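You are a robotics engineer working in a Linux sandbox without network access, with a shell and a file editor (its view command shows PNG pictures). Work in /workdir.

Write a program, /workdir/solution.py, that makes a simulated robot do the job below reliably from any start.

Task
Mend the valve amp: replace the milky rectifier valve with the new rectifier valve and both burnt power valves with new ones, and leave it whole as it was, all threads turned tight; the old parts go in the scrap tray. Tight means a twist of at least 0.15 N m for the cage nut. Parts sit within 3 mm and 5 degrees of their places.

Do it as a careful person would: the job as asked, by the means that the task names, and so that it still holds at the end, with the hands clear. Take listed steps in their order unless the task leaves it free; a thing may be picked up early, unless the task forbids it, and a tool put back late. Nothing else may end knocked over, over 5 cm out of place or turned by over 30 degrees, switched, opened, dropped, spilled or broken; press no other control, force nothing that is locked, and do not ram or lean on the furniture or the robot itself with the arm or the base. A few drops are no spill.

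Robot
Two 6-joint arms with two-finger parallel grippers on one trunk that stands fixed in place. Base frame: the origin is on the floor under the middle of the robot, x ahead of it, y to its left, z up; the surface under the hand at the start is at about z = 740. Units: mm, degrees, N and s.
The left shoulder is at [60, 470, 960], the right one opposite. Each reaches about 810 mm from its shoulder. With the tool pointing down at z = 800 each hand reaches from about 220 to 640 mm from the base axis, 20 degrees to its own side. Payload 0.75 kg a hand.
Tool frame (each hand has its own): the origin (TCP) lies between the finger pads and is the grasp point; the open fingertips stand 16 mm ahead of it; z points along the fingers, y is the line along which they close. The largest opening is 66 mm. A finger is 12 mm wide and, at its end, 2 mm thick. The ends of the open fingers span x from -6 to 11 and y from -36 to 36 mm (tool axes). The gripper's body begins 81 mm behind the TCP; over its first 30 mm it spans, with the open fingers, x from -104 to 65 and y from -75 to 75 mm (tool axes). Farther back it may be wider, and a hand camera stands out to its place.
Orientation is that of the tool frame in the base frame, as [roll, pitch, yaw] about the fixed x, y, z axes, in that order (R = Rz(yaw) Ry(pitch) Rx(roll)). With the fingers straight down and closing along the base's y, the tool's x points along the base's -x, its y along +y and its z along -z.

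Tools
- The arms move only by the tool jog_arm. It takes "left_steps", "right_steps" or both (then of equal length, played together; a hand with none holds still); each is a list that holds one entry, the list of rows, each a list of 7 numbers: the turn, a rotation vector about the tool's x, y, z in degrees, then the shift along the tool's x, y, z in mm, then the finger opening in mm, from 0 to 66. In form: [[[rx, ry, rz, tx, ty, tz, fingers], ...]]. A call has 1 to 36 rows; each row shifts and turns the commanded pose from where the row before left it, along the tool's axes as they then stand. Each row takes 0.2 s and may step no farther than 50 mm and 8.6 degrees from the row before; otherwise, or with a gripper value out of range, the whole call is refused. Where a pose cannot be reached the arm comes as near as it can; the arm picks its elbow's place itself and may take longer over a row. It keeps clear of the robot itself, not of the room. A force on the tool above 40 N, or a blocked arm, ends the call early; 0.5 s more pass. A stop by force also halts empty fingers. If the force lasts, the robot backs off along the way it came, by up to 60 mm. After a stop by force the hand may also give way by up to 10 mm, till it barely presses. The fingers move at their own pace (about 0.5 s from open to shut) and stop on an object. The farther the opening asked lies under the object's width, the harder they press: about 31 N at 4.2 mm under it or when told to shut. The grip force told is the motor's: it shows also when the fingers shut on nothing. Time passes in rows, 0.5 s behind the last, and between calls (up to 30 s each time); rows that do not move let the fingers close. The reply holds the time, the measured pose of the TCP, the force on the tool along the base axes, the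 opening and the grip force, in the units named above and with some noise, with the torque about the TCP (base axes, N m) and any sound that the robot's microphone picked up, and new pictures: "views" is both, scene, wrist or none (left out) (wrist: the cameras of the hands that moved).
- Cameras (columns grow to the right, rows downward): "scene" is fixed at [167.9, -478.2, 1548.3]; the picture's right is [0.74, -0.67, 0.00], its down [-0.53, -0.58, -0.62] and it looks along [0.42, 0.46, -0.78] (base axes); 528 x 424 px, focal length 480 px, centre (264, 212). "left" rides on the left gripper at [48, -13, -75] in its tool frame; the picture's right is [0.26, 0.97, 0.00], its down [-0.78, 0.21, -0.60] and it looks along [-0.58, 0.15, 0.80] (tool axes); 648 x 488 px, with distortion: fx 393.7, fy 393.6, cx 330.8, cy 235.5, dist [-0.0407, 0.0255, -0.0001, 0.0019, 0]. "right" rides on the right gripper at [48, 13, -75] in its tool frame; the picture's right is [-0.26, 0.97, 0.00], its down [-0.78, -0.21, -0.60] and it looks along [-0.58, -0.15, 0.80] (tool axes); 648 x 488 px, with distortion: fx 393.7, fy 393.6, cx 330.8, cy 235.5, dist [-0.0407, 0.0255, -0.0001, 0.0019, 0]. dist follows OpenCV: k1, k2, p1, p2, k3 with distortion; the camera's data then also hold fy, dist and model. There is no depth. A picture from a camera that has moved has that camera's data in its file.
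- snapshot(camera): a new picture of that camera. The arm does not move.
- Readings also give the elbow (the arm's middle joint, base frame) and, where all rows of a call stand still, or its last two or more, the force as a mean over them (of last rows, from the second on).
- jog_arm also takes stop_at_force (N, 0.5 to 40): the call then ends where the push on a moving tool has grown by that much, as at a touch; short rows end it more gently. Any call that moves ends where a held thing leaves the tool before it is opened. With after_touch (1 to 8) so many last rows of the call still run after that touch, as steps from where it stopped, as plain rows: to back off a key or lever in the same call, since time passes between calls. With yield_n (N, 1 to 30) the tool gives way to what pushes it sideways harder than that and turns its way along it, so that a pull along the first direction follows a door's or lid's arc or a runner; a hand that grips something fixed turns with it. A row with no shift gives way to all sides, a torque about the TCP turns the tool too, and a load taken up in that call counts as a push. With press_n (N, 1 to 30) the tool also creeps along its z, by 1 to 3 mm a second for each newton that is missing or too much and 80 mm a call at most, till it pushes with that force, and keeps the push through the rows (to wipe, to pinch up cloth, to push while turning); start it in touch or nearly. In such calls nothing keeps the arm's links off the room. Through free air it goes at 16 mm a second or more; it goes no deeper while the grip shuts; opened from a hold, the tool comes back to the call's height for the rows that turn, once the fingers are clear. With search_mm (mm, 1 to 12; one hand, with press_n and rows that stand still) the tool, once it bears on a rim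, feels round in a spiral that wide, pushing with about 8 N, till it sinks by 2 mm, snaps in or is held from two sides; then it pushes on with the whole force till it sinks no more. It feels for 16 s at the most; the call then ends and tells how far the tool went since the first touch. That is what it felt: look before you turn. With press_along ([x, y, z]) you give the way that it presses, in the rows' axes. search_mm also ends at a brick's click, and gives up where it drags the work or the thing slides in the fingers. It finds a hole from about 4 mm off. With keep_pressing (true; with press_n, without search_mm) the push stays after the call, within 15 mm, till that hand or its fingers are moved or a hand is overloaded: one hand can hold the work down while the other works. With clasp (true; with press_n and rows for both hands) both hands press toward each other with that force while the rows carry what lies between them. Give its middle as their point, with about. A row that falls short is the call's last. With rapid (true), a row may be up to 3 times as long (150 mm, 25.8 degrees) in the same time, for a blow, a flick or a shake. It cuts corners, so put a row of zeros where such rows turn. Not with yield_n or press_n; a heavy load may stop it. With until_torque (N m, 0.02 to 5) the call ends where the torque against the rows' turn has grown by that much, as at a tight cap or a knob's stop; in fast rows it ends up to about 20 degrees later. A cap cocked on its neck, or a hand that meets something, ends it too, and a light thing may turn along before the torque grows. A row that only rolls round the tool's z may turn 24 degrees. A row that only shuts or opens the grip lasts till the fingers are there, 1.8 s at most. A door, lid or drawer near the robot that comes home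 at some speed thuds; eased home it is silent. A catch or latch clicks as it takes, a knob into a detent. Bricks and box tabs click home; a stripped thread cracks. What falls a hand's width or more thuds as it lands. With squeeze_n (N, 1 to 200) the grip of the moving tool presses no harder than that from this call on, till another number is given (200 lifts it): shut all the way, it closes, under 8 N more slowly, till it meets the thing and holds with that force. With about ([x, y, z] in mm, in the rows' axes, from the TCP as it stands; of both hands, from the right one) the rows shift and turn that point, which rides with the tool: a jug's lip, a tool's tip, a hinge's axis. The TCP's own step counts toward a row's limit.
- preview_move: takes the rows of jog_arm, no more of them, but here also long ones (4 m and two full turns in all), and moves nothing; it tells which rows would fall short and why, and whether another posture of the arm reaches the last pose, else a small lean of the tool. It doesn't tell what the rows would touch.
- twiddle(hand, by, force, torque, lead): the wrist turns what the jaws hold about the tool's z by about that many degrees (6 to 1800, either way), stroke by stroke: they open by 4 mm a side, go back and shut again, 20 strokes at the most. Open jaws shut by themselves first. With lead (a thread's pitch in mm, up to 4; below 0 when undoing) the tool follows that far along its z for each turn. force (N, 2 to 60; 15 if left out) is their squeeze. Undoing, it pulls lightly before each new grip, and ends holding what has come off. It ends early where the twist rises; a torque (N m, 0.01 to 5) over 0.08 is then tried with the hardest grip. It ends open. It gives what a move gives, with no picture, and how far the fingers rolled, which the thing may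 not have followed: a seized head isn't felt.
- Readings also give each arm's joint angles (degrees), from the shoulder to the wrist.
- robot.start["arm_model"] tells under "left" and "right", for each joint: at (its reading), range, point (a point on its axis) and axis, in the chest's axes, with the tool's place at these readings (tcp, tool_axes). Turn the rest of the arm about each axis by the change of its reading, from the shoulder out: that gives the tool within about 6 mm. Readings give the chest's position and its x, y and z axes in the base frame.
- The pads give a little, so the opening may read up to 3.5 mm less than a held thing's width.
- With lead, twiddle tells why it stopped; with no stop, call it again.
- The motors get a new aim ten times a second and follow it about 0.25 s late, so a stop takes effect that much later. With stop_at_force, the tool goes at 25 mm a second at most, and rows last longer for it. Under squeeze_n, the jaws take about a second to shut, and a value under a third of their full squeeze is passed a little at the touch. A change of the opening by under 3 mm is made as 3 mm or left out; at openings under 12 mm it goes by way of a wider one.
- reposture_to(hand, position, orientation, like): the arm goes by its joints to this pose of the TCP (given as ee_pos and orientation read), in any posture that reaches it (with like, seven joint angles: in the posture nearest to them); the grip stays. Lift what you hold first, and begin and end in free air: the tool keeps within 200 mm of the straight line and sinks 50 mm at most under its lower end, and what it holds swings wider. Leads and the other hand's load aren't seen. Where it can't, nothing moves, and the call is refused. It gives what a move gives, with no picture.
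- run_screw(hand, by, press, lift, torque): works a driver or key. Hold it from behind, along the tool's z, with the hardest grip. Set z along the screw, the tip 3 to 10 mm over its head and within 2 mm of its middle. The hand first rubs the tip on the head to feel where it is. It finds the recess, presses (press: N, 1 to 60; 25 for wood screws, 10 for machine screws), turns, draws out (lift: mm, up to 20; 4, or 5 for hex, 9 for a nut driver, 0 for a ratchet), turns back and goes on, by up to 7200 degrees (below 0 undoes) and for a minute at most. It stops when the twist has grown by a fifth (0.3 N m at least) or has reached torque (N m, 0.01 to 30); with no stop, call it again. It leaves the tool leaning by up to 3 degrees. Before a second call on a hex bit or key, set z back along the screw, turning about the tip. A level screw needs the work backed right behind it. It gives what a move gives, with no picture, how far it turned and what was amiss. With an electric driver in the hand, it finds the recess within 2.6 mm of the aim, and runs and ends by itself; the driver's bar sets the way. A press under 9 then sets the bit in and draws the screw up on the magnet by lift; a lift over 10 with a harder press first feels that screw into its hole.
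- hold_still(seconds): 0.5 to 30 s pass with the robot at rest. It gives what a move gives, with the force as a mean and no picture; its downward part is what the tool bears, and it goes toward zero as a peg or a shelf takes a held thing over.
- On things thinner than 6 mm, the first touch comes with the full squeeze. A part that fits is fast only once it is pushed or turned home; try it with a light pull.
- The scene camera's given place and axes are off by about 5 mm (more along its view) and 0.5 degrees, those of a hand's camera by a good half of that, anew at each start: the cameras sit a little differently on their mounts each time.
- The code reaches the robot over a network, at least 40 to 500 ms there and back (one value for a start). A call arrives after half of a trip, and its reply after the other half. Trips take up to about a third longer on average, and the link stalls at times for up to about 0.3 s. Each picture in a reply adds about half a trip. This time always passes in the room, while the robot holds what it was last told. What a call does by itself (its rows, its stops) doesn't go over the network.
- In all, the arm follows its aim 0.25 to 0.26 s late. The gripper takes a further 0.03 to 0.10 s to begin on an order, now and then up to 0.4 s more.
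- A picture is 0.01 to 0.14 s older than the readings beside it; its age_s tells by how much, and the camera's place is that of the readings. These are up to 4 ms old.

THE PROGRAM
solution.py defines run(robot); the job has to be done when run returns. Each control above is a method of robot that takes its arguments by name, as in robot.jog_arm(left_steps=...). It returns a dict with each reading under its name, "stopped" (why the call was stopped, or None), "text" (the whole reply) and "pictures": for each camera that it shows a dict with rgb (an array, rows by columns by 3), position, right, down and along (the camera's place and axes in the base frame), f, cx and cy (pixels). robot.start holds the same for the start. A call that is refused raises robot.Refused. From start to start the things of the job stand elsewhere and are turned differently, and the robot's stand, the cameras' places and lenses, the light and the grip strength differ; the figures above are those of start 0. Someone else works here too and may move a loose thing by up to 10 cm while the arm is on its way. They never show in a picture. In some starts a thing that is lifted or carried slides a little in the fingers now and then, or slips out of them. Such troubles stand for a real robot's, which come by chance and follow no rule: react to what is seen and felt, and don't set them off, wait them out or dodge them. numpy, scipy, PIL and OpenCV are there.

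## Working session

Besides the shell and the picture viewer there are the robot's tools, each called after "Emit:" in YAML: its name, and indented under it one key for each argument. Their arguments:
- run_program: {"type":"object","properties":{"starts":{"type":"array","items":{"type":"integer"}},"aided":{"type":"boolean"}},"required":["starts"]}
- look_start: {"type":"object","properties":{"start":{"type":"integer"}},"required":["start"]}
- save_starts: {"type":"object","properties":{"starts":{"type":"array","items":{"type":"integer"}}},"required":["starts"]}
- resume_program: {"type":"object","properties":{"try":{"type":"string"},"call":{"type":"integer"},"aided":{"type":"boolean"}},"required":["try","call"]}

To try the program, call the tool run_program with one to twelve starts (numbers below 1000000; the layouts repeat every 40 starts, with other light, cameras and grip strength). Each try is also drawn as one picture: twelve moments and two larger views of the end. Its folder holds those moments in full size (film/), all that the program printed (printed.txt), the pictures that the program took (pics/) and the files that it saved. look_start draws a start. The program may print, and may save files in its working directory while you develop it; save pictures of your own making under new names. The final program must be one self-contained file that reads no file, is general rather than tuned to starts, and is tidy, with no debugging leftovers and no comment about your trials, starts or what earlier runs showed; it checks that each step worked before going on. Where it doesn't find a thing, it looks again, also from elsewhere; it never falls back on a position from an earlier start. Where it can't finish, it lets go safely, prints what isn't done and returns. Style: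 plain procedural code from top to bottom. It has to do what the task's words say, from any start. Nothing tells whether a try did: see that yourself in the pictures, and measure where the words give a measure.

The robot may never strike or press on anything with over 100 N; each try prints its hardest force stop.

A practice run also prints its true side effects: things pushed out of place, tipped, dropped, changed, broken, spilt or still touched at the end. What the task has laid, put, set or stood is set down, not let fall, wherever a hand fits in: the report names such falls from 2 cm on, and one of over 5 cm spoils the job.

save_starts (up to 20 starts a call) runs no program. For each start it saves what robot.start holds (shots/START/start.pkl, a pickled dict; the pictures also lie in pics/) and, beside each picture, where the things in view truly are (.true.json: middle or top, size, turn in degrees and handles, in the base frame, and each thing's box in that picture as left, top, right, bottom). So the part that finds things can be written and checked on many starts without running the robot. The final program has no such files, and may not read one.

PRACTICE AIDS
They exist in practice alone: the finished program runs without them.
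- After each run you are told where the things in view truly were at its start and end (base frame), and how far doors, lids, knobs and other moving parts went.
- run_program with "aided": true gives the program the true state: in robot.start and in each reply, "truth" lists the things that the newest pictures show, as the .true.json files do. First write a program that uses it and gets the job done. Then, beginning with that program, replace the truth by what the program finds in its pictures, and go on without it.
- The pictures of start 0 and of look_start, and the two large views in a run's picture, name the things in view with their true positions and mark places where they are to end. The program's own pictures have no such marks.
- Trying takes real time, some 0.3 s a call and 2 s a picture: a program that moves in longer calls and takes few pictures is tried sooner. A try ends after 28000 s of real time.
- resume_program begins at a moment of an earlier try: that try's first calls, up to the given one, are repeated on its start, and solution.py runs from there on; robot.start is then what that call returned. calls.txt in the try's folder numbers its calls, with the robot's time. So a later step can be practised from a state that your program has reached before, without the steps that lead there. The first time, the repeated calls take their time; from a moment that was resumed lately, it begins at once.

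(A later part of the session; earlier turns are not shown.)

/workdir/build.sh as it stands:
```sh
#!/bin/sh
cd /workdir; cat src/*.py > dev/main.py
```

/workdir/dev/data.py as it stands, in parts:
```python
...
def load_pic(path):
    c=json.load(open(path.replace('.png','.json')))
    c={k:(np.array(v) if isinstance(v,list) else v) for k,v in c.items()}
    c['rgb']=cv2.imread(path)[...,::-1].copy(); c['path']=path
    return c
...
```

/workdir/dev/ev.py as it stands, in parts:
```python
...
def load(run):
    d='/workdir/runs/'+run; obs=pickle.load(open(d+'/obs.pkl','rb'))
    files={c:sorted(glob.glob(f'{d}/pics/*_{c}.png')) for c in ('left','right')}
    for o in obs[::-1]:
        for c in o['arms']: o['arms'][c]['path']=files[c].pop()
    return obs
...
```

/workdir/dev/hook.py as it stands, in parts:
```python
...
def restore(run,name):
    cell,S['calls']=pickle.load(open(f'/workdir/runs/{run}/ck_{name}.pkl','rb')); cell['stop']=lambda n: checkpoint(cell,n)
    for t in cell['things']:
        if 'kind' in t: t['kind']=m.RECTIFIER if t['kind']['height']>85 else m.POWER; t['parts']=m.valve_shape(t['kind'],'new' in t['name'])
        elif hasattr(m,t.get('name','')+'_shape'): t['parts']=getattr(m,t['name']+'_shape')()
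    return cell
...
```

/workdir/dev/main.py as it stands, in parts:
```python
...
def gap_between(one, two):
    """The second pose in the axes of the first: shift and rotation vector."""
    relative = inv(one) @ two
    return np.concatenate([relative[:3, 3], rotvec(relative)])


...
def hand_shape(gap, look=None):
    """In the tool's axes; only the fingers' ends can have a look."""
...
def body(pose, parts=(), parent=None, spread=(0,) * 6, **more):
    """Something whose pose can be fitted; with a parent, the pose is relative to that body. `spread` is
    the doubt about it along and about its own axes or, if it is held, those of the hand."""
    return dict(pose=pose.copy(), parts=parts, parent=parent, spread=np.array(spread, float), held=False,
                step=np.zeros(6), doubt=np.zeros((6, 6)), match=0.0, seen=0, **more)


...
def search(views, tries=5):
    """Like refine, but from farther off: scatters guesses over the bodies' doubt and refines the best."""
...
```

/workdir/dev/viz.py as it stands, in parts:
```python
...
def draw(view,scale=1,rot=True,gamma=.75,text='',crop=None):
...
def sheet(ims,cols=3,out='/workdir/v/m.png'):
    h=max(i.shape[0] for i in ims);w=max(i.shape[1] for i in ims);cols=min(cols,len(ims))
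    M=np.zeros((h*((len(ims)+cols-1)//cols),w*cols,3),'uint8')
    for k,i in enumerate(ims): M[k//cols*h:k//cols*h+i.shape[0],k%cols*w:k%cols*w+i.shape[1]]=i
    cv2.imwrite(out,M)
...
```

```bash
cd /workdir; cat src/e_look.py
```

```text
# ---------------------------------------------------------------- looking: what is where, and where the hands truly are

ON_TABLE = (5, 5, 0, 0, 0, 3)
IN_HAND = (1.5, 0.6, 1.5, 0.7, 2.5, 0.7)


def warp_slopes(arm):
    return slopes_by(lambda warp: true_pose(arm, arm["joints"], warp), arm["warp"])


def facing(arm, target, way, tilt, distance):
    """The hand's pose at which its camera sees the target between the fingertips, from this far."""
    pose, eye = hand_pose(0, 0, 0, way, tilt), arm["told_mount"][:3, 3]
    sight = ((0, 0, 10) - eye) / norm((0, 0, 10) - eye)
    return place(*target - carry(pose, eye + distance * sight)) @ pose


def photograph(arm):
    """Takes a picture with a hand's camera and frees the hand for a fit by the doubt about its pose."""
    picture = arm["robot"].snapshot(camera=arm["name"])["pictures"][arm["name"]]
    away = 1e3 if arm["learned"] is None else norm(gap_between(arm["learned"], where(arm)) * (1, 1, 1, 3, 3, 3))
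    keep = np.where(np.arange(15) < 9, 1, 0.9 * np.exp(-away / 150))
    arm["warp"] *= keep
    arm["doubt"] = np.outer(keep, keep) * arm["doubt"] + np.diag((1 - keep ** 2) * WARP_DOUBT ** 2)
    set_joints(arm, camera_pose(picture) @ inv(arm["told_mount"]))
    slopes = warp_slopes(arm)
    arm["hand"]["spread"] = 1.2 * np.sqrt(np.diag(slopes @ arm["doubt"] @ slopes.T))
    return picture


def learn_warp(arm):
    """Changes the warp so that it gives the hand's fitted pose."""
    seen = where(arm)
    for _ in range(3):
        slopes = warp_slopes(arm)
        link = arm["doubt"] @ slopes.T
        arm["warp"] += link @ inv(slopes @ link) @ gap_between(true_pose(arm, arm["joints"]), seen)
    noise = 9 * arm["hand"]["doubt"] + np.diag([0.04] * 3 + [0.005] * 3)
    arm["doubt"] -= link @ inv(slopes @ link + noise) @ link.T
    arm["hand"]["pose"], arm["hand"]["step"], arm["learned"] = seen, np.zeros(6), seen


def fix(thing, keep=True):
    """Ends a thing's fit: it stays as fitted, or else as it was."""
    if keep:
        thing["pose"] = own_pose(thing)
    thing["step"], thing["spread"] = np.zeros(6), np.zeros(6)


def attach(thing, parent, held=False):
    pose = world_pose(thing)
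    thing.update(pose=pose if parent is None else inv(world_pose(parent)) @ pose, parent=parent, held=held)


def root_of(thing):
    return thing if thing["parent"] is None else root_of(thing["parent"])


def share_matched(things):
    return sum(thing["match"] * thing["seen"] for thing in things) / (sum(thing["seen"] for thing in things) + 6)


def matches(cell, thing):
    """Whether a thing, with what stands on it, fitted the last pictures."""
    return share_matched([other for other in cell["things"] if thing is other or thing is other["parent"]]) > 0.5


def look(cell, arms, loose=(), reach=0.0, yaws=(0,)):
    """Fits the hands and the loose (thing, spread) pairs to new pictures of these hands' cameras. With a reach,
    the first loose thing is also sought that far around. Tells whether the hands and that thing fit;
    a poor fit changes nothing."""
    roots = [cell["amp"], cell["left"]["hand"], cell["right"]["hand"]] + [root_of(thing) for thing, _ in loose]
    things = [thing for thing in cell["things"] if among(root_of(thing), roots)]
    views = [(photograph(arm), arm["camera"], things) for arm in arms]
    before = [thing["pose"] for thing, _ in loose]
    for thing, spread in loose:
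        thing["spread"] = np.array(spread, float)

    def fits(share):
        return share_matched(things) > share and all(matches(cell, thing) for thing, _ in loose[:1])

    search(views)
    for unsure in (things, [thing for thing, _ in loose]):
        if unsure and not fits(0.62):
            for thing in unsure:
                thing["spread"] *= 2.5
            search(views)
    if reach and not fits(0.5):
        for thing, spread in loose:
            thing["spread"] = np.array(spread, float)
        hunt(views[0], loose[0][0], reach, np.array(yaws, float))
    good = fits(0.5)
    for (thing, _), pose in zip(loose, before):
        thing["pose"] = thing["pose"] if good else pose
        fix(thing, good and matches(cell, thing))
    for arm in arms:
        if good:
            learn_warp(arm)
        fix(arm["hand"], False)
    return good


def calibrate_camera(arm, pictures):
    """Finds how the camera truly sits, from the open fingers in its pictures."""
    fingers = body(np.eye(4), hand_shape(arm["gap"], (-1, 0, -2)))
    camera = body(arm["told_mount"], spread=[2.3] * 3 + [0.3] * 3)
    search([(picture, camera, [fingers]) for picture in pictures])
    arm["camera"]["pose"] = own_pose(camera)
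    return fingers["match"] > 0.5


def find_amp(cell, arm):
    """Seeks the amp with a hand's camera. Gives the hand's pose in the amp's axes, and the amp's pose."""
    for y, way in ((0, 30), (-90, 25), (90, 30), (0, 45)):
        travel(cell, arm, facing(arm, (520, y, TABLE + 40), -way * arm["side"], 8, 450))
        read = forward(arm, arm["joints"])
        picture = photograph(arm)
        arm["told_mount"] = inv(read) @ camera_pose(picture)
        set_joints(arm, read)
        if not calibrate_camera(arm, [arm["robot"].start["pictures"][arm["name"]], picture]):
            continue
        amp = body(place(520, 0, TABLE), amp_shape(), spread=(8, 8, 0, 0, 0, 3))
        cage = body(place(z=DECK), cage_shape(), amp)
        arm["hand"]["spread"] = np.array([6, 6, 6, 3, 3, 1.0])
        hunt((picture, arm["camera"], [arm["hand"], amp, cage]), amp, 168, np.arange(-30, 31, 6.0), 8.0)
        hand = inv(own_pose(amp)) @ where(arm)
        fix(arm["hand"], False)
        if amp["seen"] > 100 and min(share_matched([amp]), share_matched([cage])) > 0.55 and share_matched([amp, cage]) > 0.68:
            return hand, own_pose(amp)
    raise Trouble("the amp wasn't found")


def survey(robot):
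    """Finds the amp with both hands, and sets up what is known about the bench."""
    arms = new_arm(robot, "left"), new_arm(robot, "right")
    cell = dict(left=arms[0], right=arms[1], things=[arm["hand"] for arm in arms])
    hands, (one, two) = zip(*[find_amp(cell, arm) for arm in arms])
    amp = cell["amp"] = body(shifted(one, gap_between(one, two) / 2), amp_shape(), name="amp")
    for arm, hand in zip(arms, hands):
        arm["hand"]["pose"] = amp["pose"] @ hand
        learn_warp(arm)
    cell["cage"] = body(place(z=DECK), cage_shape(), amp, name="cage")
    cell["nut"] = body(place(0, STUD, DECK + 3), nut_shape(), amp, name="nut")
    cell["old"] = [body(place(0, y, SEATED), valve_shape(kind, False), amp, name="old valve", kind=kind)
                   for y, kind in zip(SOCKETS, KINDS)]
    cell["things"] += [amp, cell["cage"], cell["nut"], *cell["old"]]
    return cell
```

```bash
cd /workdir; cat src/f_job.py; cat dev/hook.py; cat solution.py
```

```text
# ---------------------------------------------------------------- handling things

def bearing(arm, pose):
    """The compass direction from an arm's shoulder to a place."""
    return np.degrees(np.arctan2(pose[1, 3] - 470 * arm["side"], pose[0, 3] - 60))


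def park(cell, arm):
    travel(cell, arm, hand_pose(290, 330 * arm["side"], 1050, -30 * arm["side"], 10))


def find(cell, arm, thing, yaws=range(-40, 41, 5), reach=140):
    """Looks for a thing on the table around where it should be, and again from elsewhere."""
    for x, y, aside in ((0, 0, 0), (-70, 0, -30), (0, 90, 25), (0, -90, -25), (70, 0, 30)):
        middle = place(x, y, 30) @ thing["pose"]
        lookout = facing(arm, middle[:3, 3], bearing(arm, middle) + aside, 0, 380)
        if reachable(arm, lookout):
            travel(cell, arm, lookout)
            if look(cell, [arm], [(thing, ON_TABLE)], reach, yaws):
                return
    raise Trouble(f"the {thing['name']} wasn't found")


def sight(cell, arm, thing):
    """Looks at a thing from nearby. Tells whether it is still about where it was."""
    root = root_of(thing)
    return look(cell, [arm], [] if root is cell["amp"] else [(root, ON_TABLE)]) and matches(cell, thing)


def grip_at(height, way, tilt):
    """A hand's pose, in a thing's axes, that has the pads on its upright axis."""
    return hand_pose(0, 0, height, way, tilt) @ inv(place(*PADS))


def choose_grip(cell, arm, thing, grips, opening):
    """The first of these grips on a thing that is within reach and clear of all else."""
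    for room in (5, 1):
        for grip in grips:
            pose = world_pose(thing) @ grip
            poses = [pose, pose @ place(z=-35), pose @ place(z=-70), up(pose, 50)]
            if all(reachable(arm, pose) for pose in poses) and clearance(cell, arm, poses, opening, [thing]).min() > room:
                return grip
    raise Trouble(f"the {thing['name']} can't be reached")


def approach(cell, arm, thing, grips, opening):
    """Brings the open fingers around a thing, by sight. Gives the grip that it chose."""
    for _ in range(3):
        grip = choose_grip(cell, arm, thing, grips, opening)
        travel(cell, arm, world_pose(thing) @ grip @ place(z=-70))
        if sight(cell, arm, thing):
            move(arm, world_pose(thing) @ grip @ place(z=-35), within=3)
            if sight(cell, arm, thing):
                set_grip(arm, opening)
                move(arm, world_pose(thing) @ grip, pace=10, within=1.6)
                return grip
            move(arm, where(arm) @ place(z=-40))
        find(cell, arm, root_of(thing))
    raise Trouble(f"the {thing['name']} isn't in its place")


def grasp(arm, thing, width):
    set_grip(arm, 0)
    if not width - 5 < arm["gap"] < width + 2:
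        raise Trouble(f"the fingers missed the {thing['name']}")
    attach(thing, arm["hand"], held=True)
    arm["load"] = thing


def release(arm, parent=None, slack=16):
    """Lets go of the load and backs away from it."""
    if arm["load"] is not None:
        attach(arm["load"], parent)
    arm["load"] = None
    set_grip(arm, min(arm["gap"] + slack, 66))
    move(arm, up(where(arm) @ place(z=-45), 25), pace=12)
    set_grip(arm, 66)


def set_aside(cell, arm, spot):
    """Stands the load on the table."""
    thing = arm["load"]
    travel(cell, arm, up(spot, 40) @ inv(thing["pose"]))
    look(cell, [arm], [(thing, IN_HAND)])
    move(arm, up(spot, 12) @ inv(thing["pose"]), within=4)
    lower(arm, spot @ inv(thing["pose"]))
    release(arm)
    thing["pose"] = upright(*thing["pose"][:2, 3], TABLE, heading(thing["pose"]))
    if not sight(cell, arm, thing):
        find(cell, arm, thing)


def mate(cell, arms, home, depth):
    """Lines the first arm's load up over its home on the amp, by sight, and feels it onto what guides it there.
    `depth` is how far above its home it first touches."""
    arm, thing = arms[0], arms[0]["load"]

    def goal(height, x=0.0, y=0.0):
        return place(x, y, height) @ cell["amp"]["pose"] @ home @ inv(thing["pose"])

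    for height in (depth + 14, depth + 5, depth + 5, depth + 5, depth + 5):
        move(arm, goal(height), pace=10, within=3.0 if height > depth + 5 else 1.0, point=thing["pose"][:3, 3])
        seen = look(cell, arms, [(thing, IN_HAND)])
        print("  miss", seen, gap_between(cell["amp"]["pose"] @ home, world_pose(thing)))
        if seen and height == depth + 5 and norm(miss_of(arm, goal(height), thing["pose"][:3, 3])[:2]) < 1.2:
            break
    for radius in (0, 0, 1.5, 2.5, 3.5):
        angles = np.radians(np.arange(0, 541, 30)) if radius else ()
        ring = [goal(depth - 2, radius * np.cos(a), radius * np.sin(a)) for a in angles]
        push(arm, [goal(depth - 2), *ring, goal(depth - 2)], -3, thing["pose"][:3, 3])
        print("  sink", radius, gap_between(cell["amp"]["pose"] @ home, world_pose(thing)), arm["force"])
        if miss_of(arm, goal(depth), thing["pose"][:3, 3])[2] < -2.5:
            return goal(0)
    raise Trouble(f"the {thing['name']} didn't go on")


# ---------------------------------------------------------------- the job

NUT_GRIP = hand_pose(0, 0, 13.5, 90, 15) @ place(-2, 0, -10)
CAGE_GRIP = grip_at(114, 90, 40)
NUT_HOME, CAGE_HOME = place(0, STUD, DECK + 3), place(z=DECK)


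def twirl(arm, pose, way, strokes):
    """Turns the nut by strokes of the wrist; way 1 tightens. The hand ends open."""
    aim, half = aim_for(arm, joints_for(arm, pose)), np.eye(6)[5] * 30 * way
    stroke = [(aim - half, 33), (aim - half, 33), (aim - half, 0), (aim + half, 0), (aim + half, 0), (aim + half, 33)]
    play(arm, stroke * strokes + [(aim, 33)])


def take_nut_off(cell):
    right, nut = cell["right"], cell["nut"]
    approach(cell, right, nut, [NUT_GRIP], 36)
    for turns in range(1, 13):
        twirl(right, world_pose(nut) @ NUT_GRIP, -1, 8)
        nut["pose"] = up(nut["pose"], 1)
        set_grip(right, 0)
        if pull(right, 5, 7):
            break
        set_grip(right, 33)
        move(right, world_pose(nut) @ NUT_GRIP, within=1.5)
    else:
        raise Trouble("the nut doesn't come off")
    nut.update(pose=inv(NUT_GRIP), parent=right["hand"], held=True)
    right["load"] = nut
    move(right, up(where(right), 25), pace=10)
    set_aside(cell, right, cell["amp"]["pose"] @ place(-130, -60, 0))


def take_cage_off(cell):
    right, cage = cell["right"], cell["cage"]
    approach(cell, right, cage, [CAGE_GRIP], 40)
    grasp(right, cage, 14.5)
    if not pull(right, 15, 15):
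        raise Trouble("the cage is held fast")
    for height in (45, 110):
        move(right, cell["amp"]["pose"] @ up(CAGE_HOME, height) @ inv(cage["pose"]), pace=10, within=4)
    set_aside(cell, right, cell["amp"]["pose"] @ place(-230, 0, 0))


def scrap(cell, valve, offset):
    left, tray, kind = cell["left"], cell["tray"], valve["kind"]
    way = bearing(left, world_pose(valve)) - heading(world_pose(valve))
    approach(cell, left, valve, [grip_at(kind["height"] - 26, way, tilt) for tilt in (42, 46, 50, 54)], 50)
    grasp(left, valve, 2 * kind["glass"])
    if not pull(left, 14, 32):
        raise Trouble("an old valve sticks in its socket")
    move(left, up(where(left), 20), pace=10)

    def lay():
        pose = hand_pose(0, 0, 0, 180, -40)
        middle, base = carry(pose @ valve["pose"], [(0, 0, kind["height"] / 2), (0, 0, 12)])
        return tray["pose"] @ place(-middle[0], offset - middle[1], 4 + kind["base"] - base[2]) @ pose

    travel(cell, left, up(lay(), 70))
    print("tray", look(cell, [left], [(tray, ON_TABLE), (valve, IN_HAND)], 120, range(-40, 41, 5)))
    move(left, up(lay(), 40), up(lay(), 14), pace=15, within=3)
    lower(left, lay())
    set_grip(left, left["gap"] + 9)
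    attach(valve, tray)
    left["load"] = None
    move(left, up(where(left), 60), pace=15)
    set_grip(left, 66)
    move(left, up(where(left), 50))
    print("laid", look(cell, [left], [(tray, ON_TABLE), (valve, (6, 6, 4, 6, 6, 0))]))


def fit_valve(cell, valve, socket):
    left, right, kind = cell["left"], cell["right"], valve["kind"]
    home = place(0, socket, SEATED)
    approach(cell, right, valve, [grip_at(kind["height"] - 26, way, tilt) for way in (55, 65, 45) for tilt in (30, 36)], 48)
    grasp(right, valve, 2 * kind["glass"])
    if not pull(right, 14, 15):
        raise Trouble("a new valve sticks in the holder")
    move(right, up(where(right), 20), pace=10)
    travel(cell, left, facing(left, carry(cell["amp"]["pose"] @ home, (0, 0, 25)), -50, 15, 280))
    travel(cell, right, cell["amp"]["pose"] @ up(home, 40) @ inv(valve["pose"]))
    goal = mate(cell, [right, left], home, 12)
    for force in (6, 12, 18, 24, 30):
        push(right, [goal], -force)
        print("  press", force, gap_between(cell["amp"]["pose"] @ home, world_pose(valve)), right["force"])
        if miss_of(right, goal)[2] < 1 and right["force"][2] > 15:
            break
    release(right, cell["amp"])
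    print("seated", look(cell, [right, left], [(valve, (1, 1, 3, 2, 2, 0))]), gap_between(home, valve["pose"]))
    valve["pose"] = home


def put_cage_on(cell):
    left, right, cage = cell["left"], cell["right"], cell["cage"]
    approach(cell, right, cage, [CAGE_GRIP], 40)
    grasp(right, cage, 14.5)
    move(right, up(where(right), 30), pace=10)
    travel(cell, right, cell["amp"]["pose"] @ up(CAGE_HOME, 112) @ inv(cage["pose"]))
    travel(cell, left, facing(left, carry(cell["amp"]["pose"], (0, 50, 110)), -35, 15, 330))
    for height in (105, 60):
        look(cell, [right, left], [(cage, IN_HAND)])
        move(right, cell["amp"]["pose"] @ up(CAGE_HOME, height) @ inv(cage["pose"]), pace=10, within=2.5)
    cell["stop"]("cagehover")
    goal = mate(cell, [right, left], CAGE_HOME, 14)
    lower(right, goal)
    release(right, cell["amp"])
    print("cage", look(cell, [right, left], [(cage, (2, 2, 3, 2, 2, 1))]), gap_between(CAGE_HOME, cage["pose"]))
"""dev harness: logs calls, saves overlays of all fits, checkpoints"""
import sys, pickle, time, os, glob, cv2, numpy as np
import main as m, viz
np.set_printoptions(precision=1,suppress=True,linewidth=220)
S=dict(calls=0,looks=0,robot=None,t=0,views=None,obs=[],base=0)
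_tr=open('trace.txt','a')
def tr(*a): print(f"[{S['calls']} {S['t']:.0f}s]",*a,file=_tr,flush=True)
def say(*a): print(f"[{S['calls']}]",*a); tr(*a)
class Robot:
    def __init__(s,r): s._r=r; s.start=r.start; s.Refused=r.Refused; S['robot']=s
    def __reduce__(s): return (get_robot,())
    def __getattr__(s,n):
        f=getattr(s._r,n)
        def call(**k):
            r=f(**k); S['calls']+=1; S['t']=r.get('t',S['t']); S['reply']=r
            if r.get('truth'): S['truth']=r['truth']
            if n!='snapshot':
                h=k.get('hand') or ('left' if 'left_steps' in k else 'right')
                rows=k.get(h+'_steps',[[]])[0]
                extra={a:b for a,b in r.items() if not a.startswith(('left_','right_','chest','left joints','right joints')) and a not in('stopped','text','t','pictures','truth')}
                tr(S.get('why') if n=='jog_arm' else n,h[0],len(rows),{a:b for a,b in k.items() if 'steps' not in a and a not in ('views','hand')} or '',np.array(r[h+'_ee_pos']),'F',np.array(r.get(h+'_mean force',r[h+'_wrist_force'])),'Tz',r[h+'_wrist_torque'][2],'gap',r[h+'_finger_gap'],r['stopped'] or '',extra or '')
            return r
        return call
def get_robot(): return S['robot']
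_refine=m.refine
def refine(views,*a,**k):
    S['views']=views; return _refine(views,*a,**k)
m.refine=refine
def name_of(cell,t):
    for k,v in cell.items():
        if v is t: return k
        if isinstance(v,list) and k!='things':
            for i,w in enumerate(v):
                if w is t: return f'{k}{i}'
    return '?'
def save_views(tag):
    key=(S['calls'],tuple(np.round(m.world_pose(t)[:3,3],2).tobytes() for t in S['views'][0][2]))
    if key==S.get('saved'): return
    S['saved']=key
    for i,v in enumerate(S['views']):
        cv2.imwrite(f"fit_{S['calls']:03d}_{i}.jpg",viz.draw(v,text=f"{S['calls']} {tag}"),[1,92])
_fix=m.fix
def fix(*a,**k):
    if sys._getframe(1).f_code.co_name=='find_amp': save_views('find_amp')
    if S.get('pending'): save_views(S['pending']); S['pending']=None
    return _fix(*a,**k)
m.fix=fix
_look=m.look
def look(cell,arms,loose=(),*a,**k):
    t=time.time(); before=[m.where(x) for x in arms]; lb=[x['pose'] for x,_ in loose]
    caller=sys._getframe(1).f_code.co_name
    S['pending']=caller; S['raw']=''
    ok=_look(cell,arms,loose,*a,**k)
    tr('LOOK',caller,'ok' if ok else 'FAILED',f"amp {cell['amp']['match']:.2f}/{cell['amp']['seen']}",*[f"{x['name'][0]}{m.gap_between(b,m.where(x))}" for x,b in zip(arms,before)],
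       *[f"{name_of(cell,x)} {x['match']:.2f}/{x['seen']} d{m.gap_between(b,x['pose'])}" for (x,_),b in zip(loose,lb)],f'{time.time()-t:.1f}s')
    S['pending']=None
    if not ok: print(f"[{S['calls']}] look failed in",caller)
    S['obs'].append(dict(call=S['calls'],caller=caller,ok=ok,amp=cell['amp']['pose'],seen=cell['amp']['seen']*cell['amp']['match'],
        arms={x['name']:dict(joints=x['joints'],pose=m.where(x),gap=x['gap'],mount=x['camera']['pose'],doubt=x['hand']['doubt'].copy()) for x in arms},
        hands={n:(m.where(cell[n]),cell[n]['gap']) for n in('left','right')},
        things={name_of(cell,x):m.world_pose(x) for x in S['views'][0][2]}))
    pickle.dump(S['obs'],open('obs.pkl','wb'))
    return ok
m.look=look
def checkpoint(cell,name):
    pickle.dump(({k:v for k,v in cell.items() if k!='stop'},S['calls']),open(f'ck_{name}.pkl','wb')); say('checkpoint',name)
def restore(run,name):
    cell,S['calls']=pickle.load(open(f'/workdir/runs/{run}/ck_{name}.pkl','rb')); cell['stop']=lambda n: checkpoint(cell,n)
    for t in cell['things']:
        if 'kind' in t: t['kind']=m.RECTIFIER if t['kind']['height']>85 else m.POWER; t['parts']=m.valve_shape(t['kind'],'new' in t['name'])
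        elif hasattr(m,t.get('name','')+'_shape'): t['parts']=getattr(m,t['name']+'_shape')()
    return cell
def rel(cell,pose): return m.gap_between(cell['amp']['pose'],pose)
def snap(robot,cam): return robot.snapshot(camera=cam)
def truth(*words):
    for t in S.get('truth',[]):
        if any(w in t['name'] for w in words): tr('  truth',t['name'],t.get('centre',t.get('top')),t.get('yaw'),t.get('tilt'))

_play=m.play
S['plays']=[]
def play(arm,steps,*a,**k):
    S['why']=stack()
    res=_play(arm,steps,*a,**k)
    S['plays'].append(dict(call=S['calls'],name=arm['name'],aim=m.backward(arm,arm['aim']),steps=steps[-3:],joints=arm['joints'],force=arm['force'],torque=arm['torque'],lag=arm['lag'].copy(),warp=arm['warp'].copy(),caller=S['why']))
    pickle.dump(S['plays'],open('plays.pkl','wb'))
    return res
def stack():
    f=sys._getframe(2); n=[]
    while f and f.f_code.co_filename.endswith('main.py'): n.append(f.f_code.co_name); f=f.f_back
    return '<'.join([x for x in n if x!='follow'][:2])
m.play=play
import sys; sys.path.insert(0,'/workdir/dev')
import hook; from hook import say,checkpoint,rel,truth,tr,S
from main import *
import main as m, viz
def run(robot):
    robot=hook.Robot(robot)
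    cell=hook.restore('023_start3','nutnear'); A=cell['amp']['pose']; R=cell['right']; L=cell['left']; nut=cell['nut']
    R['lag'][:,0]=[-0.06,-0.31,0.04,-0.02,-0.18,-0.16]
    nut.update(parent=cell['amp'],held=False,pose=up(NUT_HOME,2)); R['load']=None
    first=[1]
    def t(tag,goal):
        r=robot.snapshot(camera='right'); p=r['pictures']['right']; x=[x for x in r['truth'] if 'cage nut' in x['name']][0]
        if first: print(x); first.pop()
        hand=body(np.eye(4),hand_shape(R['gap'])); n=body(inv(where(R))@world_pose(nut),nut_shape(),hand,spread=(3,3,2,1,1,0)); cam=body(R['camera']['pose'],parent=hand)
        v=(p,cam,[hand,n]); search([v]); cv2.imwrite(f"fit_{S['calls']}_0.jpg",viz.draw(v,text=tag))
        say(tag,'nut in hand',carry(own_pose(n),(0,0,12)),f"{n['match']:.2f}",'hand err',gap_between(goal,where(R)),'F',R['force'],'Tz',R['torque'][2],R['gap'],x.get('centre'),x.get('yaw'))
    m.set_grip(R,36)
    m.look(cell,[R],[(nut,(0,0,2,0,0,0))])
    for tilt,half,grip in ((8,14,0),(8,14,22),(15,30,22),(15,30,0)):
        G=hand_pose(0,0,13.5,90,tilt)@place(-1,0,-10); pose=world_pose(nut)@G
        m.move(R,pose,within=1.2); aim=aim_for(R,joints_for(R,pose)); e=np.eye(6)[5]*half
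        for k in range(2):
            m.play(R,[(aim-e,36)],rest=0); 
            if k==0: t(f'{tilt} {grip} open',pose@turn(z=-half))
            m.play(R,[(aim-e,grip)],rest=0); t('  shut',pose@turn(z=-half))
            m.play(R,[(aim,grip)],rest=0); t('  mid ',pose)
            m.play(R,[(aim+e,grip)],rest=0); t('  end ',pose@turn(z=half))
            m.play(R,[(aim+e,36)],rest=0)
```

```bash
cd /workdir; ls runs | tail -12; cat runs/026_start3/printed.txt | cut -c1-230 | head -40; grep -h "LOOK" runs/020_start3/trace.txt | grep -E "scrap|set_aside|mate" | cut -c1-220 | head -30
```

```text
016_start0
017_start0
018_start0
019_start0
020_start2
020_start3
021_start3
022_start3
023_start3
024_start3
025_start3
026_start3
{'name': 'cage nut', 'centre': [504.0, -174.0, 808.0], 'size': [24.0, 24.0, 18.0], 'yaw': 86.0, 'tilt': 0, 'foot_top_z': [799.0, 817.0]}
[439] 8 0 open nut in hand [-0.1  0.9 11.2] 0.72 hand err [ 1.1 -0.5  1.2 -0.   0.1  0.5] F [2.8 1.9 0.7] Tz -0.03 35.6 [504.0, -174.0, 808.0] 86.0
[441]   shut nut in hand [ 4.  -3.8 10.5] 0.60 hand err [-2.8  3.9  2.  -0.6  0.1  0.7] F [-3.2  0.3  3.5] Tz -0.17 22.0 [505.0, -174.0, 808.0] 86.0
[443]   mid  nut in hand [ 3.7 -3.7 11. ] 0.66 hand err [-2.3  3.   1.3 -0.4 -0.1 -1.1] F [-2.2  1.6 -0.1] Tz 0.06 21.6 [505.0, -174.0, 808.0] 71.0
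[445]   end  nut in hand [ 4.1 -3.2 10.9] 0.56 hand err [-2.7  1.8  1.1 -0.1 -0.1 -1.2] F [ 3.7  3.7 -1. ] Tz 0.07 21.3 [505.0, -174.0, 808.0] 57.0
[449]   shut nut in hand [ 1.4 -3.4 11.9] 0.66 hand err [-0.2  3.4  0.7 -0.6  0.3 -0. ] F [-3.  -1.4  4.5] Tz -0.04 22.8 [504.0, -174.0, 808.0] 56.0
[451]   mid  nut in hand [ 1.4 -3.4 11.9] 0.63 hand err [-0.3  2.6  0.5 -0.4  0.3 -0.9] F [-2.5 -1.7  0.1] Tz 0.02 22.7 [504.0, -174.0, 808.0] 42.0
[453]   end  nut in hand [ 1.6 -3.2 11.9] 0.62 hand err [-0.6  1.6  0.5 -0.1  0.2 -1.2] F [-2.6 -2.1  0.3] Tz 0.03 22.8 [504.0, -174.0, 808.0] 28.0
[457] 8 22 open nut in hand [ 0.5  1.  12.8] 0.69 hand err [ 0.9 -0.9 -0.5  0.3  0.2  0.5] F [-1.2 -0.1 -0.2] Tz -0.03 35.8 [504.0, -174.0, 808.0] 28.0
[459]   shut nut in hand [ 0.5 -3.3 12.6] 0.64 hand err [ 0.8  3.2  0.1 -0.8  0.3  0.1] F [-5.1 -2.7  0.5] Tz -0.06 23.2 [504.0, -174.0, 808.0] 28.0
Traceback (most recent call last):
  File "solution.py", line 26, in run
    m.play(R,[(aim,grip)],rest=0); t('  mid ',pose)
    ~~~~~~^^^^^^^^^^^^^^^^^^^^^^^
  File "/workdir/dev/hook.py", line 83, in play
    res=_play(arm,steps,*a,**k)
  File "/workdir/dev/main.py", line 591, in play
    raise Trouble(f"the {arm['name']} arm was stopped: {reply['stopped'] or 'out of reach'}")
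main.Trouble: the right arm was stopped: stopped in row 1 (right hand): the held thing left the tool; the commanded pose is now the measured one
[83 310s] LOOK set_aside ok amp 0.95/65 r[ 4.2  3.  -2.8  0.   0.3 -0. ] nut 0.91/70 d[ 3.4 -2.4  0.5  0.1 -0.9 -0. ] 1.4s
[119 382s] LOOK set_aside ok amp 0.96/47 r[-1.5  2.6 -0.8 -0.  -0.1  0.1] cage 0.65/151 d[ 2.6 -1.7 -0.2 -1.4  0.1  0.6] 1.6s
[152 453s] LOOK scrap ok amp 0.97/30 l[ 0.2 -2.5  0.3  0.6  0.3 -0.2] tray 1.00/107 d[-0.5  0.2  0.   0.   0.   0.1] old0 0.55/150 d[-1.4 -0.1  0.7  1.6  1.8  0. ] 1.7s
[161 470s] LOOK scrap ok amp 1.00/29 l[ 1.  -0.7  0.  -0.2 -0.3 -0.1] tray 1.00/175 d[0.2 0.1 0.  0.  0.  0. ] old0 0.87/98 d[-4.1 -3.9  3.4  3.9  4.5 -0. ] 1.1s
[176 506s] LOOK scrap ok amp 0.97/39 l[-0.3 -1.8  1.  -0.2 -0.3 -0.1] tray 1.00/99 d[ 0.2  0.3  0.   0.   0.  -0.1] old1 0.67/150 d[-1.   0.   0.9  0.1  0.6 -0. ] 1.1s
[185 523s] LOOK scrap ok amp 0.74/61 l[-0.4 -0.8 -0.3 -0.1 -0.1 -0.1] tray 1.00/174 d[-0.7 -0.3  0.   0.   0.   0.2] old1 0.61/86 d[ 0.7 -3.9  0.4  3.3  2.4  0. ] 1.9s
[203 565s] LOOK scrap FAILED amp 0.84/56 l[ 0.3 -1.2  0.2 -0.3 -0.3 -0. ] tray 1.00/61 d[ 0.  0.  0.  0.  0. -0.] old2 0.61/150 d[ 0. -0.  0.  0.  0.  0.] 1.8s
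[211 580s] LOOK scrap ok amp 0.76/143 l[-0.3 -1.3  0.2 -0.3 -0.2 -0.1] tray 1.00/156 d[ 0.1  0.2  0.   0.   0.  -0. ] old2 0.58/85 d[ 0.2 -4.9  2.2  1.1  1.8  0. ] 2.2s
[229 622s] LOOK mate ok amp 0.78/479 r[-0.4  2.6 -1.1  0.2  0.   0.3] l[ 0.8  0.6 -1.7  0.1  0.2 -0.1] new0 0.60/301 d[ 3.1 -1.8  0.2  0.3 -0.5 -0. ] 3.3s
[233 628s] LOOK mate ok amp 0.76/481 r[-0.3  1.  -0.4 -0.2  0.1 -0.1] l[-0.4 -0.2 -0.2 -0.1  0.1 -0. ] new0 0.61/302 d[-0.   0.   0.1  0.2 -0.   0.1] 2.9s
[239 637s] LOOK mate ok amp 0.76/476 r[ 0.4  1.  -0.2 -0.1  0.2  0.1] l[-0.1 -0.1 -0.4 -0.   0.  -0. ] new0 0.62/300 d[ 0. -0.  0. -0. -0.  0.] 2.8s
[267 693s] LOOK mate ok amp 0.90/549 r[-0.3  1.3 -0.4 -0.1  0.3  0.2] l[ 1.5  0.6  0.1  0.1 -0.2 -0. ] new1 0.69/278 d[ 1.9 -2.   0.1 -0.5 -0.3  0.1] 3.7s
[272 701s] LOOK mate ok amp 0.90/529 r[ 0.1  1.1 -0.4 -0.1  0.1  0. ] l[-0.2 -0.  -0.5 -0.  -0.1 -0. ] new1 0.68/273 d[ 0. -0. -0. -0.  0.  0.] 2.5s
[277 708s] LOOK mate ok amp 0.90/530 r[ 0.   0.9 -0.2 -0.2  0.1  0. ] l[-0.2  0.2 -0.4  0.  -0.1  0. ] new1 0.69/276 d[ 0. -0. -0. -0. -0.  0.] 2.5s
[305 762s] LOOK mate ok amp 0.86/541 r[0.5 1.3 0.3 0.1 0.3 0.2] l[ 2.   0.2  0.4 -0.  -0.2  0.1] new2 0.67/279 d[ 2.  -0.6  0.5 -0.2 -0.6 -0. ] 2.7s
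[308 766s] LOOK mate ok amp 0.86/527 r[ 0.1  0.8 -0.3 -0.1  0.1  0. ] l[ 0.  -0.1 -0.1 -0.  -0.  -0. ] new2 0.71/279 d[-0.   0.  -0.  -0.   0.2 -0. ] 2.6s
[345 838s] LOOK mate ok amp 0.81/270 r[-0.6  1.9 -0.8 -0.2 -0.1 -0. ] l[ 0.1  0.3 -0.6  0.  -0.1  0. ] cage 0.75/302 d[-0.1  0.2  0.   0.   0.1  0.1] 2.3s
[352 849s] LOOK mate ok amp 0.75/266 r[-0.2  1.5 -0.3 -0.2  0.1  0.1] l[-0.2  0.  -0.5 -0.  -0.1  0. ] cage 0.73/299 d[-0.   0.3  0.   0.1  0.   0. ] 2.3s
[357 855s] LOOK mate ok amp 0.75/272 r[-0.3  0.9 -0.2 -0.2 -0.   0.1] l[-0.1 -0.1 -0.4 -0.  -0.  -0. ] cage 0.75/296 d[ 0.  -0.1 -0.  -0.  -0.   0. ] 2.4s
[364 866s] LOOK mate ok amp 0.76/272 r[-0.2  1.1 -0.3 -0.2  0.   0.1] l[-0.1  0.1 -0.4  0.  -0.1  0. ] cage 0.76/296 d[-0.  0.  0.  0.  0.  0.] 2.2s
[374 881s] LOOK mate ok amp 0.78/268 r[-0.4  1.2 -0.2 -0.2  0.1  0. ] l[-0.2  0.1 -0.5  0.  -0.1 -0. ] cage 0.75/299 d[-0.   0.1 -0.  -0.   0.   0. ] 2.4s
```

```bash
cd /workdir; ls runs/026_start3 runs/026_start3/pics | head -60; cat dev/viz.py | head -50; cat dev/data.py
```

```text
runs/026_start3:
calls.txt
film
film.png
fit_436_0.jpg
fit_439_0.jpg
fit_441_0.jpg
fit_443_0.jpg
fit_445_0.jpg
fit_449_0.jpg
fit_451_0.jpg
fit_453_0.jpg
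fit_457_0.jpg
fit_459_0.jpg
obs.pkl
pics
plays.pkl
printed.txt
solution.py
trace.txt

runs/026_start3/pics:
490_right.json
490_right.png
492_right.json
492_right.png
495_right.json
495_right.png
497_right.json
497_right.png
499_right.json
499_right.png
501_right.json
501_right.png
505_right.json
505_right.png
507_right.json
507_right.png
509_right.json
509_right.png
513_right.json
513_right.png
515_right.json
515_right.png
import main as m, cv2, numpy as np
from data import load_run, load_pic, rgb, rundir
def draw(view,scale=1,rot=True,gamma=.75,text='',crop=None):
    pic,cam,things=view
    im=((pic['rgb'][...,::-1]/255.)**gamma*255).astype('uint8')
    im=cv2.resize(im,None,fx=scale,fy=scale,interpolation=cv2.INTER_CUBIC)
    for rim in m.outlines(pic,cam,things,4.0 if scale<2 else 3.):
        m.find_edges(rim,2); ok=rim['clear']*(abs(m.misfit(rim))<1.2)>.3
        for p,o in zip(m.rim_pixels(rim),ok):
            cv2.circle(im,tuple(int(a) for a in np.rint(((p+.5)*scale-.5)*16)),16,(0,255,0) if o else (255,0,255),-1,cv2.LINE_AA,4)
    if crop is not None:
        c=m.project(pic,m.carry(m.inv(m.world_pose(cam)),np.array(crop[0],float)))*scale; w=crop[1]
        im=cv2.getRectSubPix(im,(w,w),(float(round(c[0])),float(round(c[1]))))
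    if rot and 'dist' in pic: im=im[::-1,::-1].copy()
    cv2.putText(im,text,(4,14),0,.5,(0,255,255),1,cv2.LINE_AA)
    return im
def sheet(ims,cols=3,out='/workdir/v/m.png'):
    h=max(i.shape[0] for i in ims);w=max(i.shape[1] for i in ims);cols=min(cols,len(ims))
    M=np.zeros((h*((len(ims)+cols-1)//cols),w*cols,3),'uint8')
    for k,i in enumerate(ims): M[k//cols*h:k//cols*h+i.shape[0],k%cols*w:k%cols*w+i.shape[1]]=i
    cv2.imwrite(out,M)
def pic_of(r,h):
    p=dict(r['pictures'][h]); 
    if 'rgb' not in p: p['rgb']=rgb(p)
    return p
def read(r,h):
    P=m.place(*r[h+'_ee_pos']); P[:3,:3]=m.Rotation.from_euler('xyz',r[h+'_orientation'],degrees=True).as_matrix(); return P
def fitdims(make,dims,names,rounds=(4,3,2,2),sig=3.):
    """make(dims) sets the parts of all bodies and returns the views; fits named dims and all free poses"""
    for reach in rounds:
        views=make(dims); free=m.moving_parts(views)
        rims=[r for v in views for r in m.outlines(*v,4.)]
        for r in rims: m.find_edges(r,reach)
        # which part and which weights each point belongs to
        for r in rims:
            own=[]
            for P in r['points']: own.append(None)
            A=np.concatenate([s['points'][s['ends'][:,0]] for s in r['thing']['parts']]);B=np.concatenate([s['points'][s['ends'][:,1]] for s in r['thing']['parts']])
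            off=np.cumsum([0]+[len(s['points']) for s in r['thing']['parts']])
            E=np.concatenate([s['ends']+o for s,o in zip(r['thing']['parts'],off)])
            D=B-A;L=(D*D).sum(1)+1e-12
            t=np.clip(((r['points'][:,None]-A)*D).sum(2)/L,0,1)
            d=np.linalg.norm(r['points'][:,None]-A-t[...,None]*D,axis=2);k=d.argmin(1)
            r['ij']=E[k];r['t']=t[np.arange(len(k)),k][:,None]
        def setpts():
            for r in rims:
                P=np.concatenate([s['points'] for s in r['thing']['parts']])
                r['points']=P[r['ij'][:,0]]*(1-r['t'])+P[r['ij'][:,1]]*r['t']
        meas=lambda: np.concatenate([m.misfit(r) for r in rims])
        e=meas(); cols=[]
import numpy as np, pickle, glob, json, os, cv2
from kin import *
np.set_printoptions(precision=2,suppress=True,linewidth=200)
def rundir(n): return glob.glob(f'/workdir/runs/{int(n):03d}_*')[0]
def load_pic(path):
    c=json.load(open(path.replace('.png','.json')))
    c={k:(np.array(v) if isinstance(v,list) else v) for k,v in c.items()}
    c['rgb']=cv2.imread(path)[...,::-1].copy(); c['path']=path
    return c
def load_run(n):
    d=rundir(n); log=pickle.load(open(d+'/log.pkl','rb'))
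    files={c:sorted(glob.glob(f'{d}/pics/*_{c}.png')) for c in ('left','right','scene')}
    for r in log:
        for c,p in r['pictures'].items():
            p['path']=files[c].pop(0)
    return log
def rgb(p): return cv2.imread(p['path'])[...,::-1].copy()
def campose(c):
    R=np.column_stack([c['right'],c['down'],c['along']]); u,_,v=np.linalg.svd(R)
    return T(u@v,c['position'])
def proj(c,C,P):
    Q=(np.asarray(P,float).reshape(-1,3)-C[:3,3])@C[:3,:3]
    x=Q[:,0]/Q[:,2];y=Q[:,1]/Q[:,2]
    k1,k2,p1,p2,k3=c.get('dist',np.zeros(5)); r2=x*x+y*y; k=1+k1*r2+k2*r2*r2
    xd=x*k+2*p1*x*y+p2*(r2+2*x*x); yd=y*k+p1*(r2+2*y*y)+2*p2*x*y
    return np.stack([c['f']*xd+c['cx'],c.get('fy',c['f'])*yd+c['cy']],1)
def nudge(M,v,about=None):
    R=Rot.from_rotvec(np.radians(v[3:6])).as_matrix(); a=M[:3,3] if about is None else about
    return T(R@M[:3,:3],a+R@(M[:3,3]-a)+v[:3])
def load_obs(n):
    d=rundir(n); obs=pickle.load(open(d+'/obs.pkl','rb'))
    files={c:sorted(glob.glob(f'{d}/pics/*_{c}.png')) for c in ('left','right')}
    for o in obs[::-1]:
        for c in o['arms']: o['arms'][c]['path']=files[c].pop()
    return {o['call']:o for o in obs}
```

```bash
cd /workdir; ./build.sh; cat > /tmp/t1.py <<'E'
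import sys; sys.path.insert(0,'/workdir/dev')
import os; os.chdir('/tmp')
import hook,viz,data,main as m,numpy as np
cell=hook.restore('023_start3','nutnear'); R=cell['right']
ims=[]
for f,gap in (('495',35.6),('497',22.0),('505',22.8)):
    p=data.load_pic(f'/workdir/runs/026_start3/pics/{f}_right.png')
    hand=m.body(np.eye(4),m.hand_shape(gap,(-1,0,-2))); cam=m.body(R['camera']['pose'])
    im=viz.draw((p,cam,[hand]),scale=2,crop=((3,0,0),520),text=f'{f} {gap}',gamma=.55); ims.append(im)
viz.sheet(ims)
print(m.gap_between(R['told_mount'],R['camera']['pose']))
E
python3 /tmp/t1.py
```

```text
[-1.9 -1.6  5.6 -0.1  0.5 -0.7]
```

View /workdir/v/m.png

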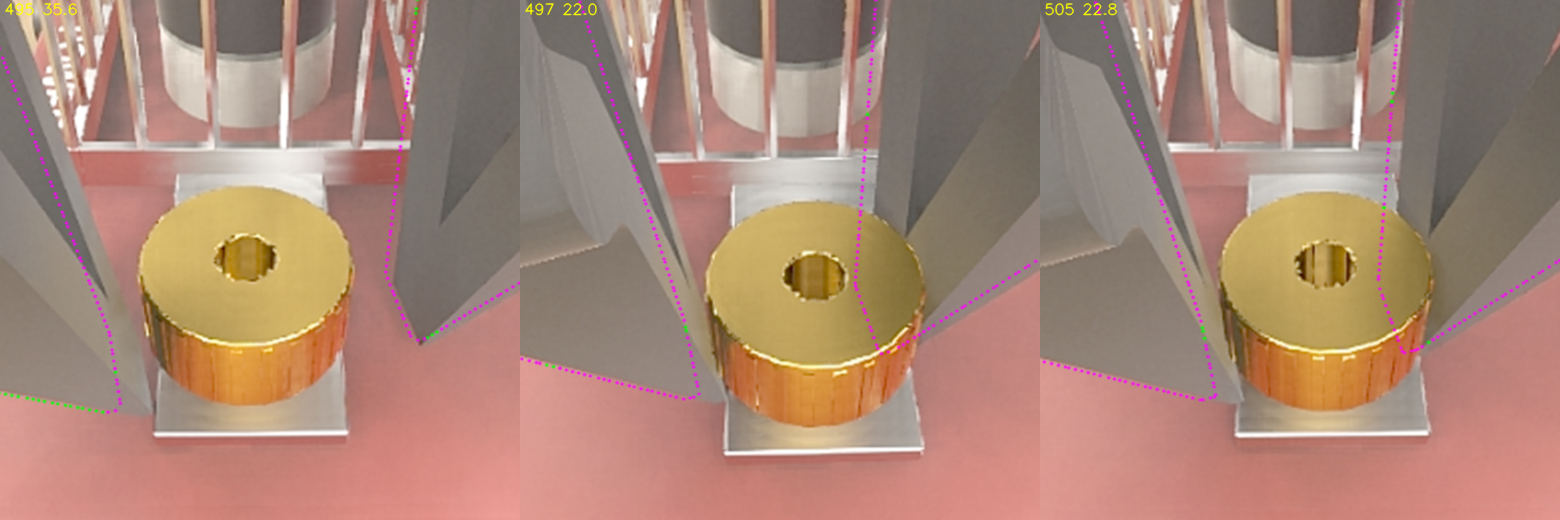

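```bash
cd /workdir; cat > /tmp/t2.py <<'E'
import sys; sys.path.insert(0,'/workdir/dev')
import os,glob,pickle; os.chdir('/tmp')
import viz,data,main as m,numpy as np
for run in ('020_start3','020_start2'):
  d='/workdir/runs/'+run; obs=pickle.load(open(d+'/obs.pkl','rb'))
  files={c:sorted(glob.glob(f'{d}/pics/*_{c}.png')) for c in ('left','right')}
  for o in obs[::-1]:
    for c in o['arms']: o['arms'][c]['path']=files[c].pop()
  for c in ('left','right'):
    out=[]
    for o in obs:
      if c not in o['arms']: continue
      a=o['arms'][c]; p=data.load_pic(a['path'])
      parts=m.hand_shape(a['gap'],(0,0,0))
      f=[m.body(np.eye(4),[parts[4]],spread=(0,3,0,0,0,0)),m.body(np.eye(4),[parts[6]],spread=(0,3,0,0,0,0))]
      m.search([(p,m.body(a['mount']),f)])
      out.append(f"{o['call']}:{a['gap']:.0f} {f[0]['step'][1]:.1f}/{f[1]['step'][1]:.1f} ({f[0]['match']:.1f},{f[1]['match']:.1f})")
    print(run,c,a['mount'][:3,3],'; '.join(out[::2]))
E
python3 /tmp/t2.py
```

```text
020_start3 left [ 43.79 -11.98 -69.22] 6:66 0.0/0.0 (0.8,0.8); 134:66 -0.0/0.0 (0.8,0.8); 161:66 0.0/0.0 (0.9,0.7); 165:66 -0.0/0.0 (0.9,0.8); 185:66 0.0/-0.0 (0.9,0.7); 190:66 0.0/-0.0 (0.8,0.7); 211:66 0.1/-0.0 (0.9,0.8); 233:66 0.0/-0.1 (0.8,0.7); 248:66 0.0/-0.1 (0.9,0.7); 272:66 0.0/-0.0 (0.9,0.7); 285:66 0.0/-0.0 (0.8,0.7); 308:66 0.0/-0.0 (0.9,0.7); 336:66 0.0/-0.1 (0.9,0.7); 345:66 0.0/-0.1 (0.8,0.7); 357:66 0.0/-0.0 (0.8,0.7); 374:66 0.0/-0.0 (0.8,0.7)
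020_start3 right [ 46.89  10.76 -70.  ] 8:66 -0.0/0.0 (0.7,0.8); 14:66 -0.0/-0.0 (0.7,0.7); 89:66 0.0/0.0 (0.6,0.7); 93:66 -0.0/0.0 (0.7,0.8); 126:66 -0.0/0.0 (0.7,0.8); 215:66 -0.1/0.0 (0.7,0.8); 233:30 -1.3/-1.3 (0.3,0.3); 248:66 -0.0/0.0 (0.6,0.7); 253:66 -0.0/0.0 (0.6,0.8); 272:27 -2.6/-1.5 (0.4,0.3); 285:66 0.0/0.0 (0.7,0.7); 291:66 -0.0/0.0 (0.6,0.8); 308:27 -2.5/-1.4 (0.4,0.3); 319:66 -0.0/0.0 (0.6,0.8); 336:13 -2.0/-2.0 (0.3,0.3); 345:13 -2.0/-2.0 (0.3,0.3); 357:13 -2.0/-2.0 (0.3,0.3); 374:13 -2.0/-0.3 (0.3,0.3)
020_start2 left [ 44.16 -13.63 -70.4 ] 6:66 0.0/0.0 (0.8,0.8); 112:66 0.0/-0.0 (0.8,0.8); 135:66 0.0/0.0 (0.8,0.8); 140:66 0.0/0.0 (0.8,0.8); 159:66 -0.0/0.0 (0.8,0.7); 164:66 -0.0/0.0 (0.8,0.8); 184:66 0.0/-0.0 (0.8,0.8); 205:66 0.0/-0.0 (0.8,0.8); 218:66 0.0/-0.0 (0.9,0.8); 241:66 0.0/-0.0 (0.8,0.7); 253:66 0.0/0.0 (0.8,0.7); 274:66 0.0/-0.0 (0.8,0.7); 292:66 0.0/-0.0 (0.8,0.7)
020_start2 right [ 45.83  12.96 -70.79] 8:66 -0.0/-0.0 (0.7,0.8); 13:66 0.0/0.0 (0.7,0.9); 18:66 -0.0/0.0 (0.7,0.9); 70:23 -0.1/0.2 (0.5,0.6); 79:66 -0.0/0.0 (0.7,0.8); 96:13 -0.1/0.6 (0.5,0.5); 106:66 0.0/0.0 (0.6,0.3); 188:66 -0.0/-0.0 (0.7,0.9); 205:30 -0.1/0.1 (0.6,0.6); 218:66 -0.0/0.0 (0.7,0.9); 222:66 0.0/-0.0 (0.7,0.9); 241:27 -0.1/0.2 (0.6,0.5); 253:66 -0.0/0.0 (0.7,0.9); 258:66 -0.0/-0.0 (0.8,0.9); 274:27 -0.1/0.2 (0.6,0.5); 292:66 -0.0/0.0 (0.7,0.8); 297:66 0.0/-0.0 (0.7,0.3); 301:66 -0.0/-0.0 (0.7,0.3); 305:66 -0.0/0.0 (0.6,0.4)
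```

```bash
cd /workdir; cat > /tmp/t3.py <<'E'
import sys; sys.path.insert(0,'/workdir/dev')
import os,glob,pickle; os.chdir('/tmp')
import viz,data,main as m,numpy as np
def get(run):
  d='/workdir/runs/'+run; obs=pickle.load(open(d+'/obs.pkl','rb'))
  files={c:sorted(glob.glob(f'{d}/pics/*_{c}.png')) for c in ('left','right')}
  for o in obs[::-1]:
    for c in o['arms']: o['arms'][c]['path']=files[c].pop()
  return {o['call']:o for o in obs}
if __name__=='__main__':
  ims=[]
  for run,calls in (('020_start3',(8,272)),('020_start2',(8,241))):
    O=get(run)
    for k in calls:
      a=O[k]['arms']['right']; p=data.load_pic(a['path'])
      hand=m.body(np.eye(4),m.hand_shape(a['gap'],(-1,0,-2)))
      ims.append(viz.draw((p,m.body(a['mount']),[hand]),scale=1.2,gamma=.55,text=f"{run} {k} {a['gap']}"))
  viz.sheet(ims,2)
E
python3 /tmp/t3.py
```

```text
(no output)
```

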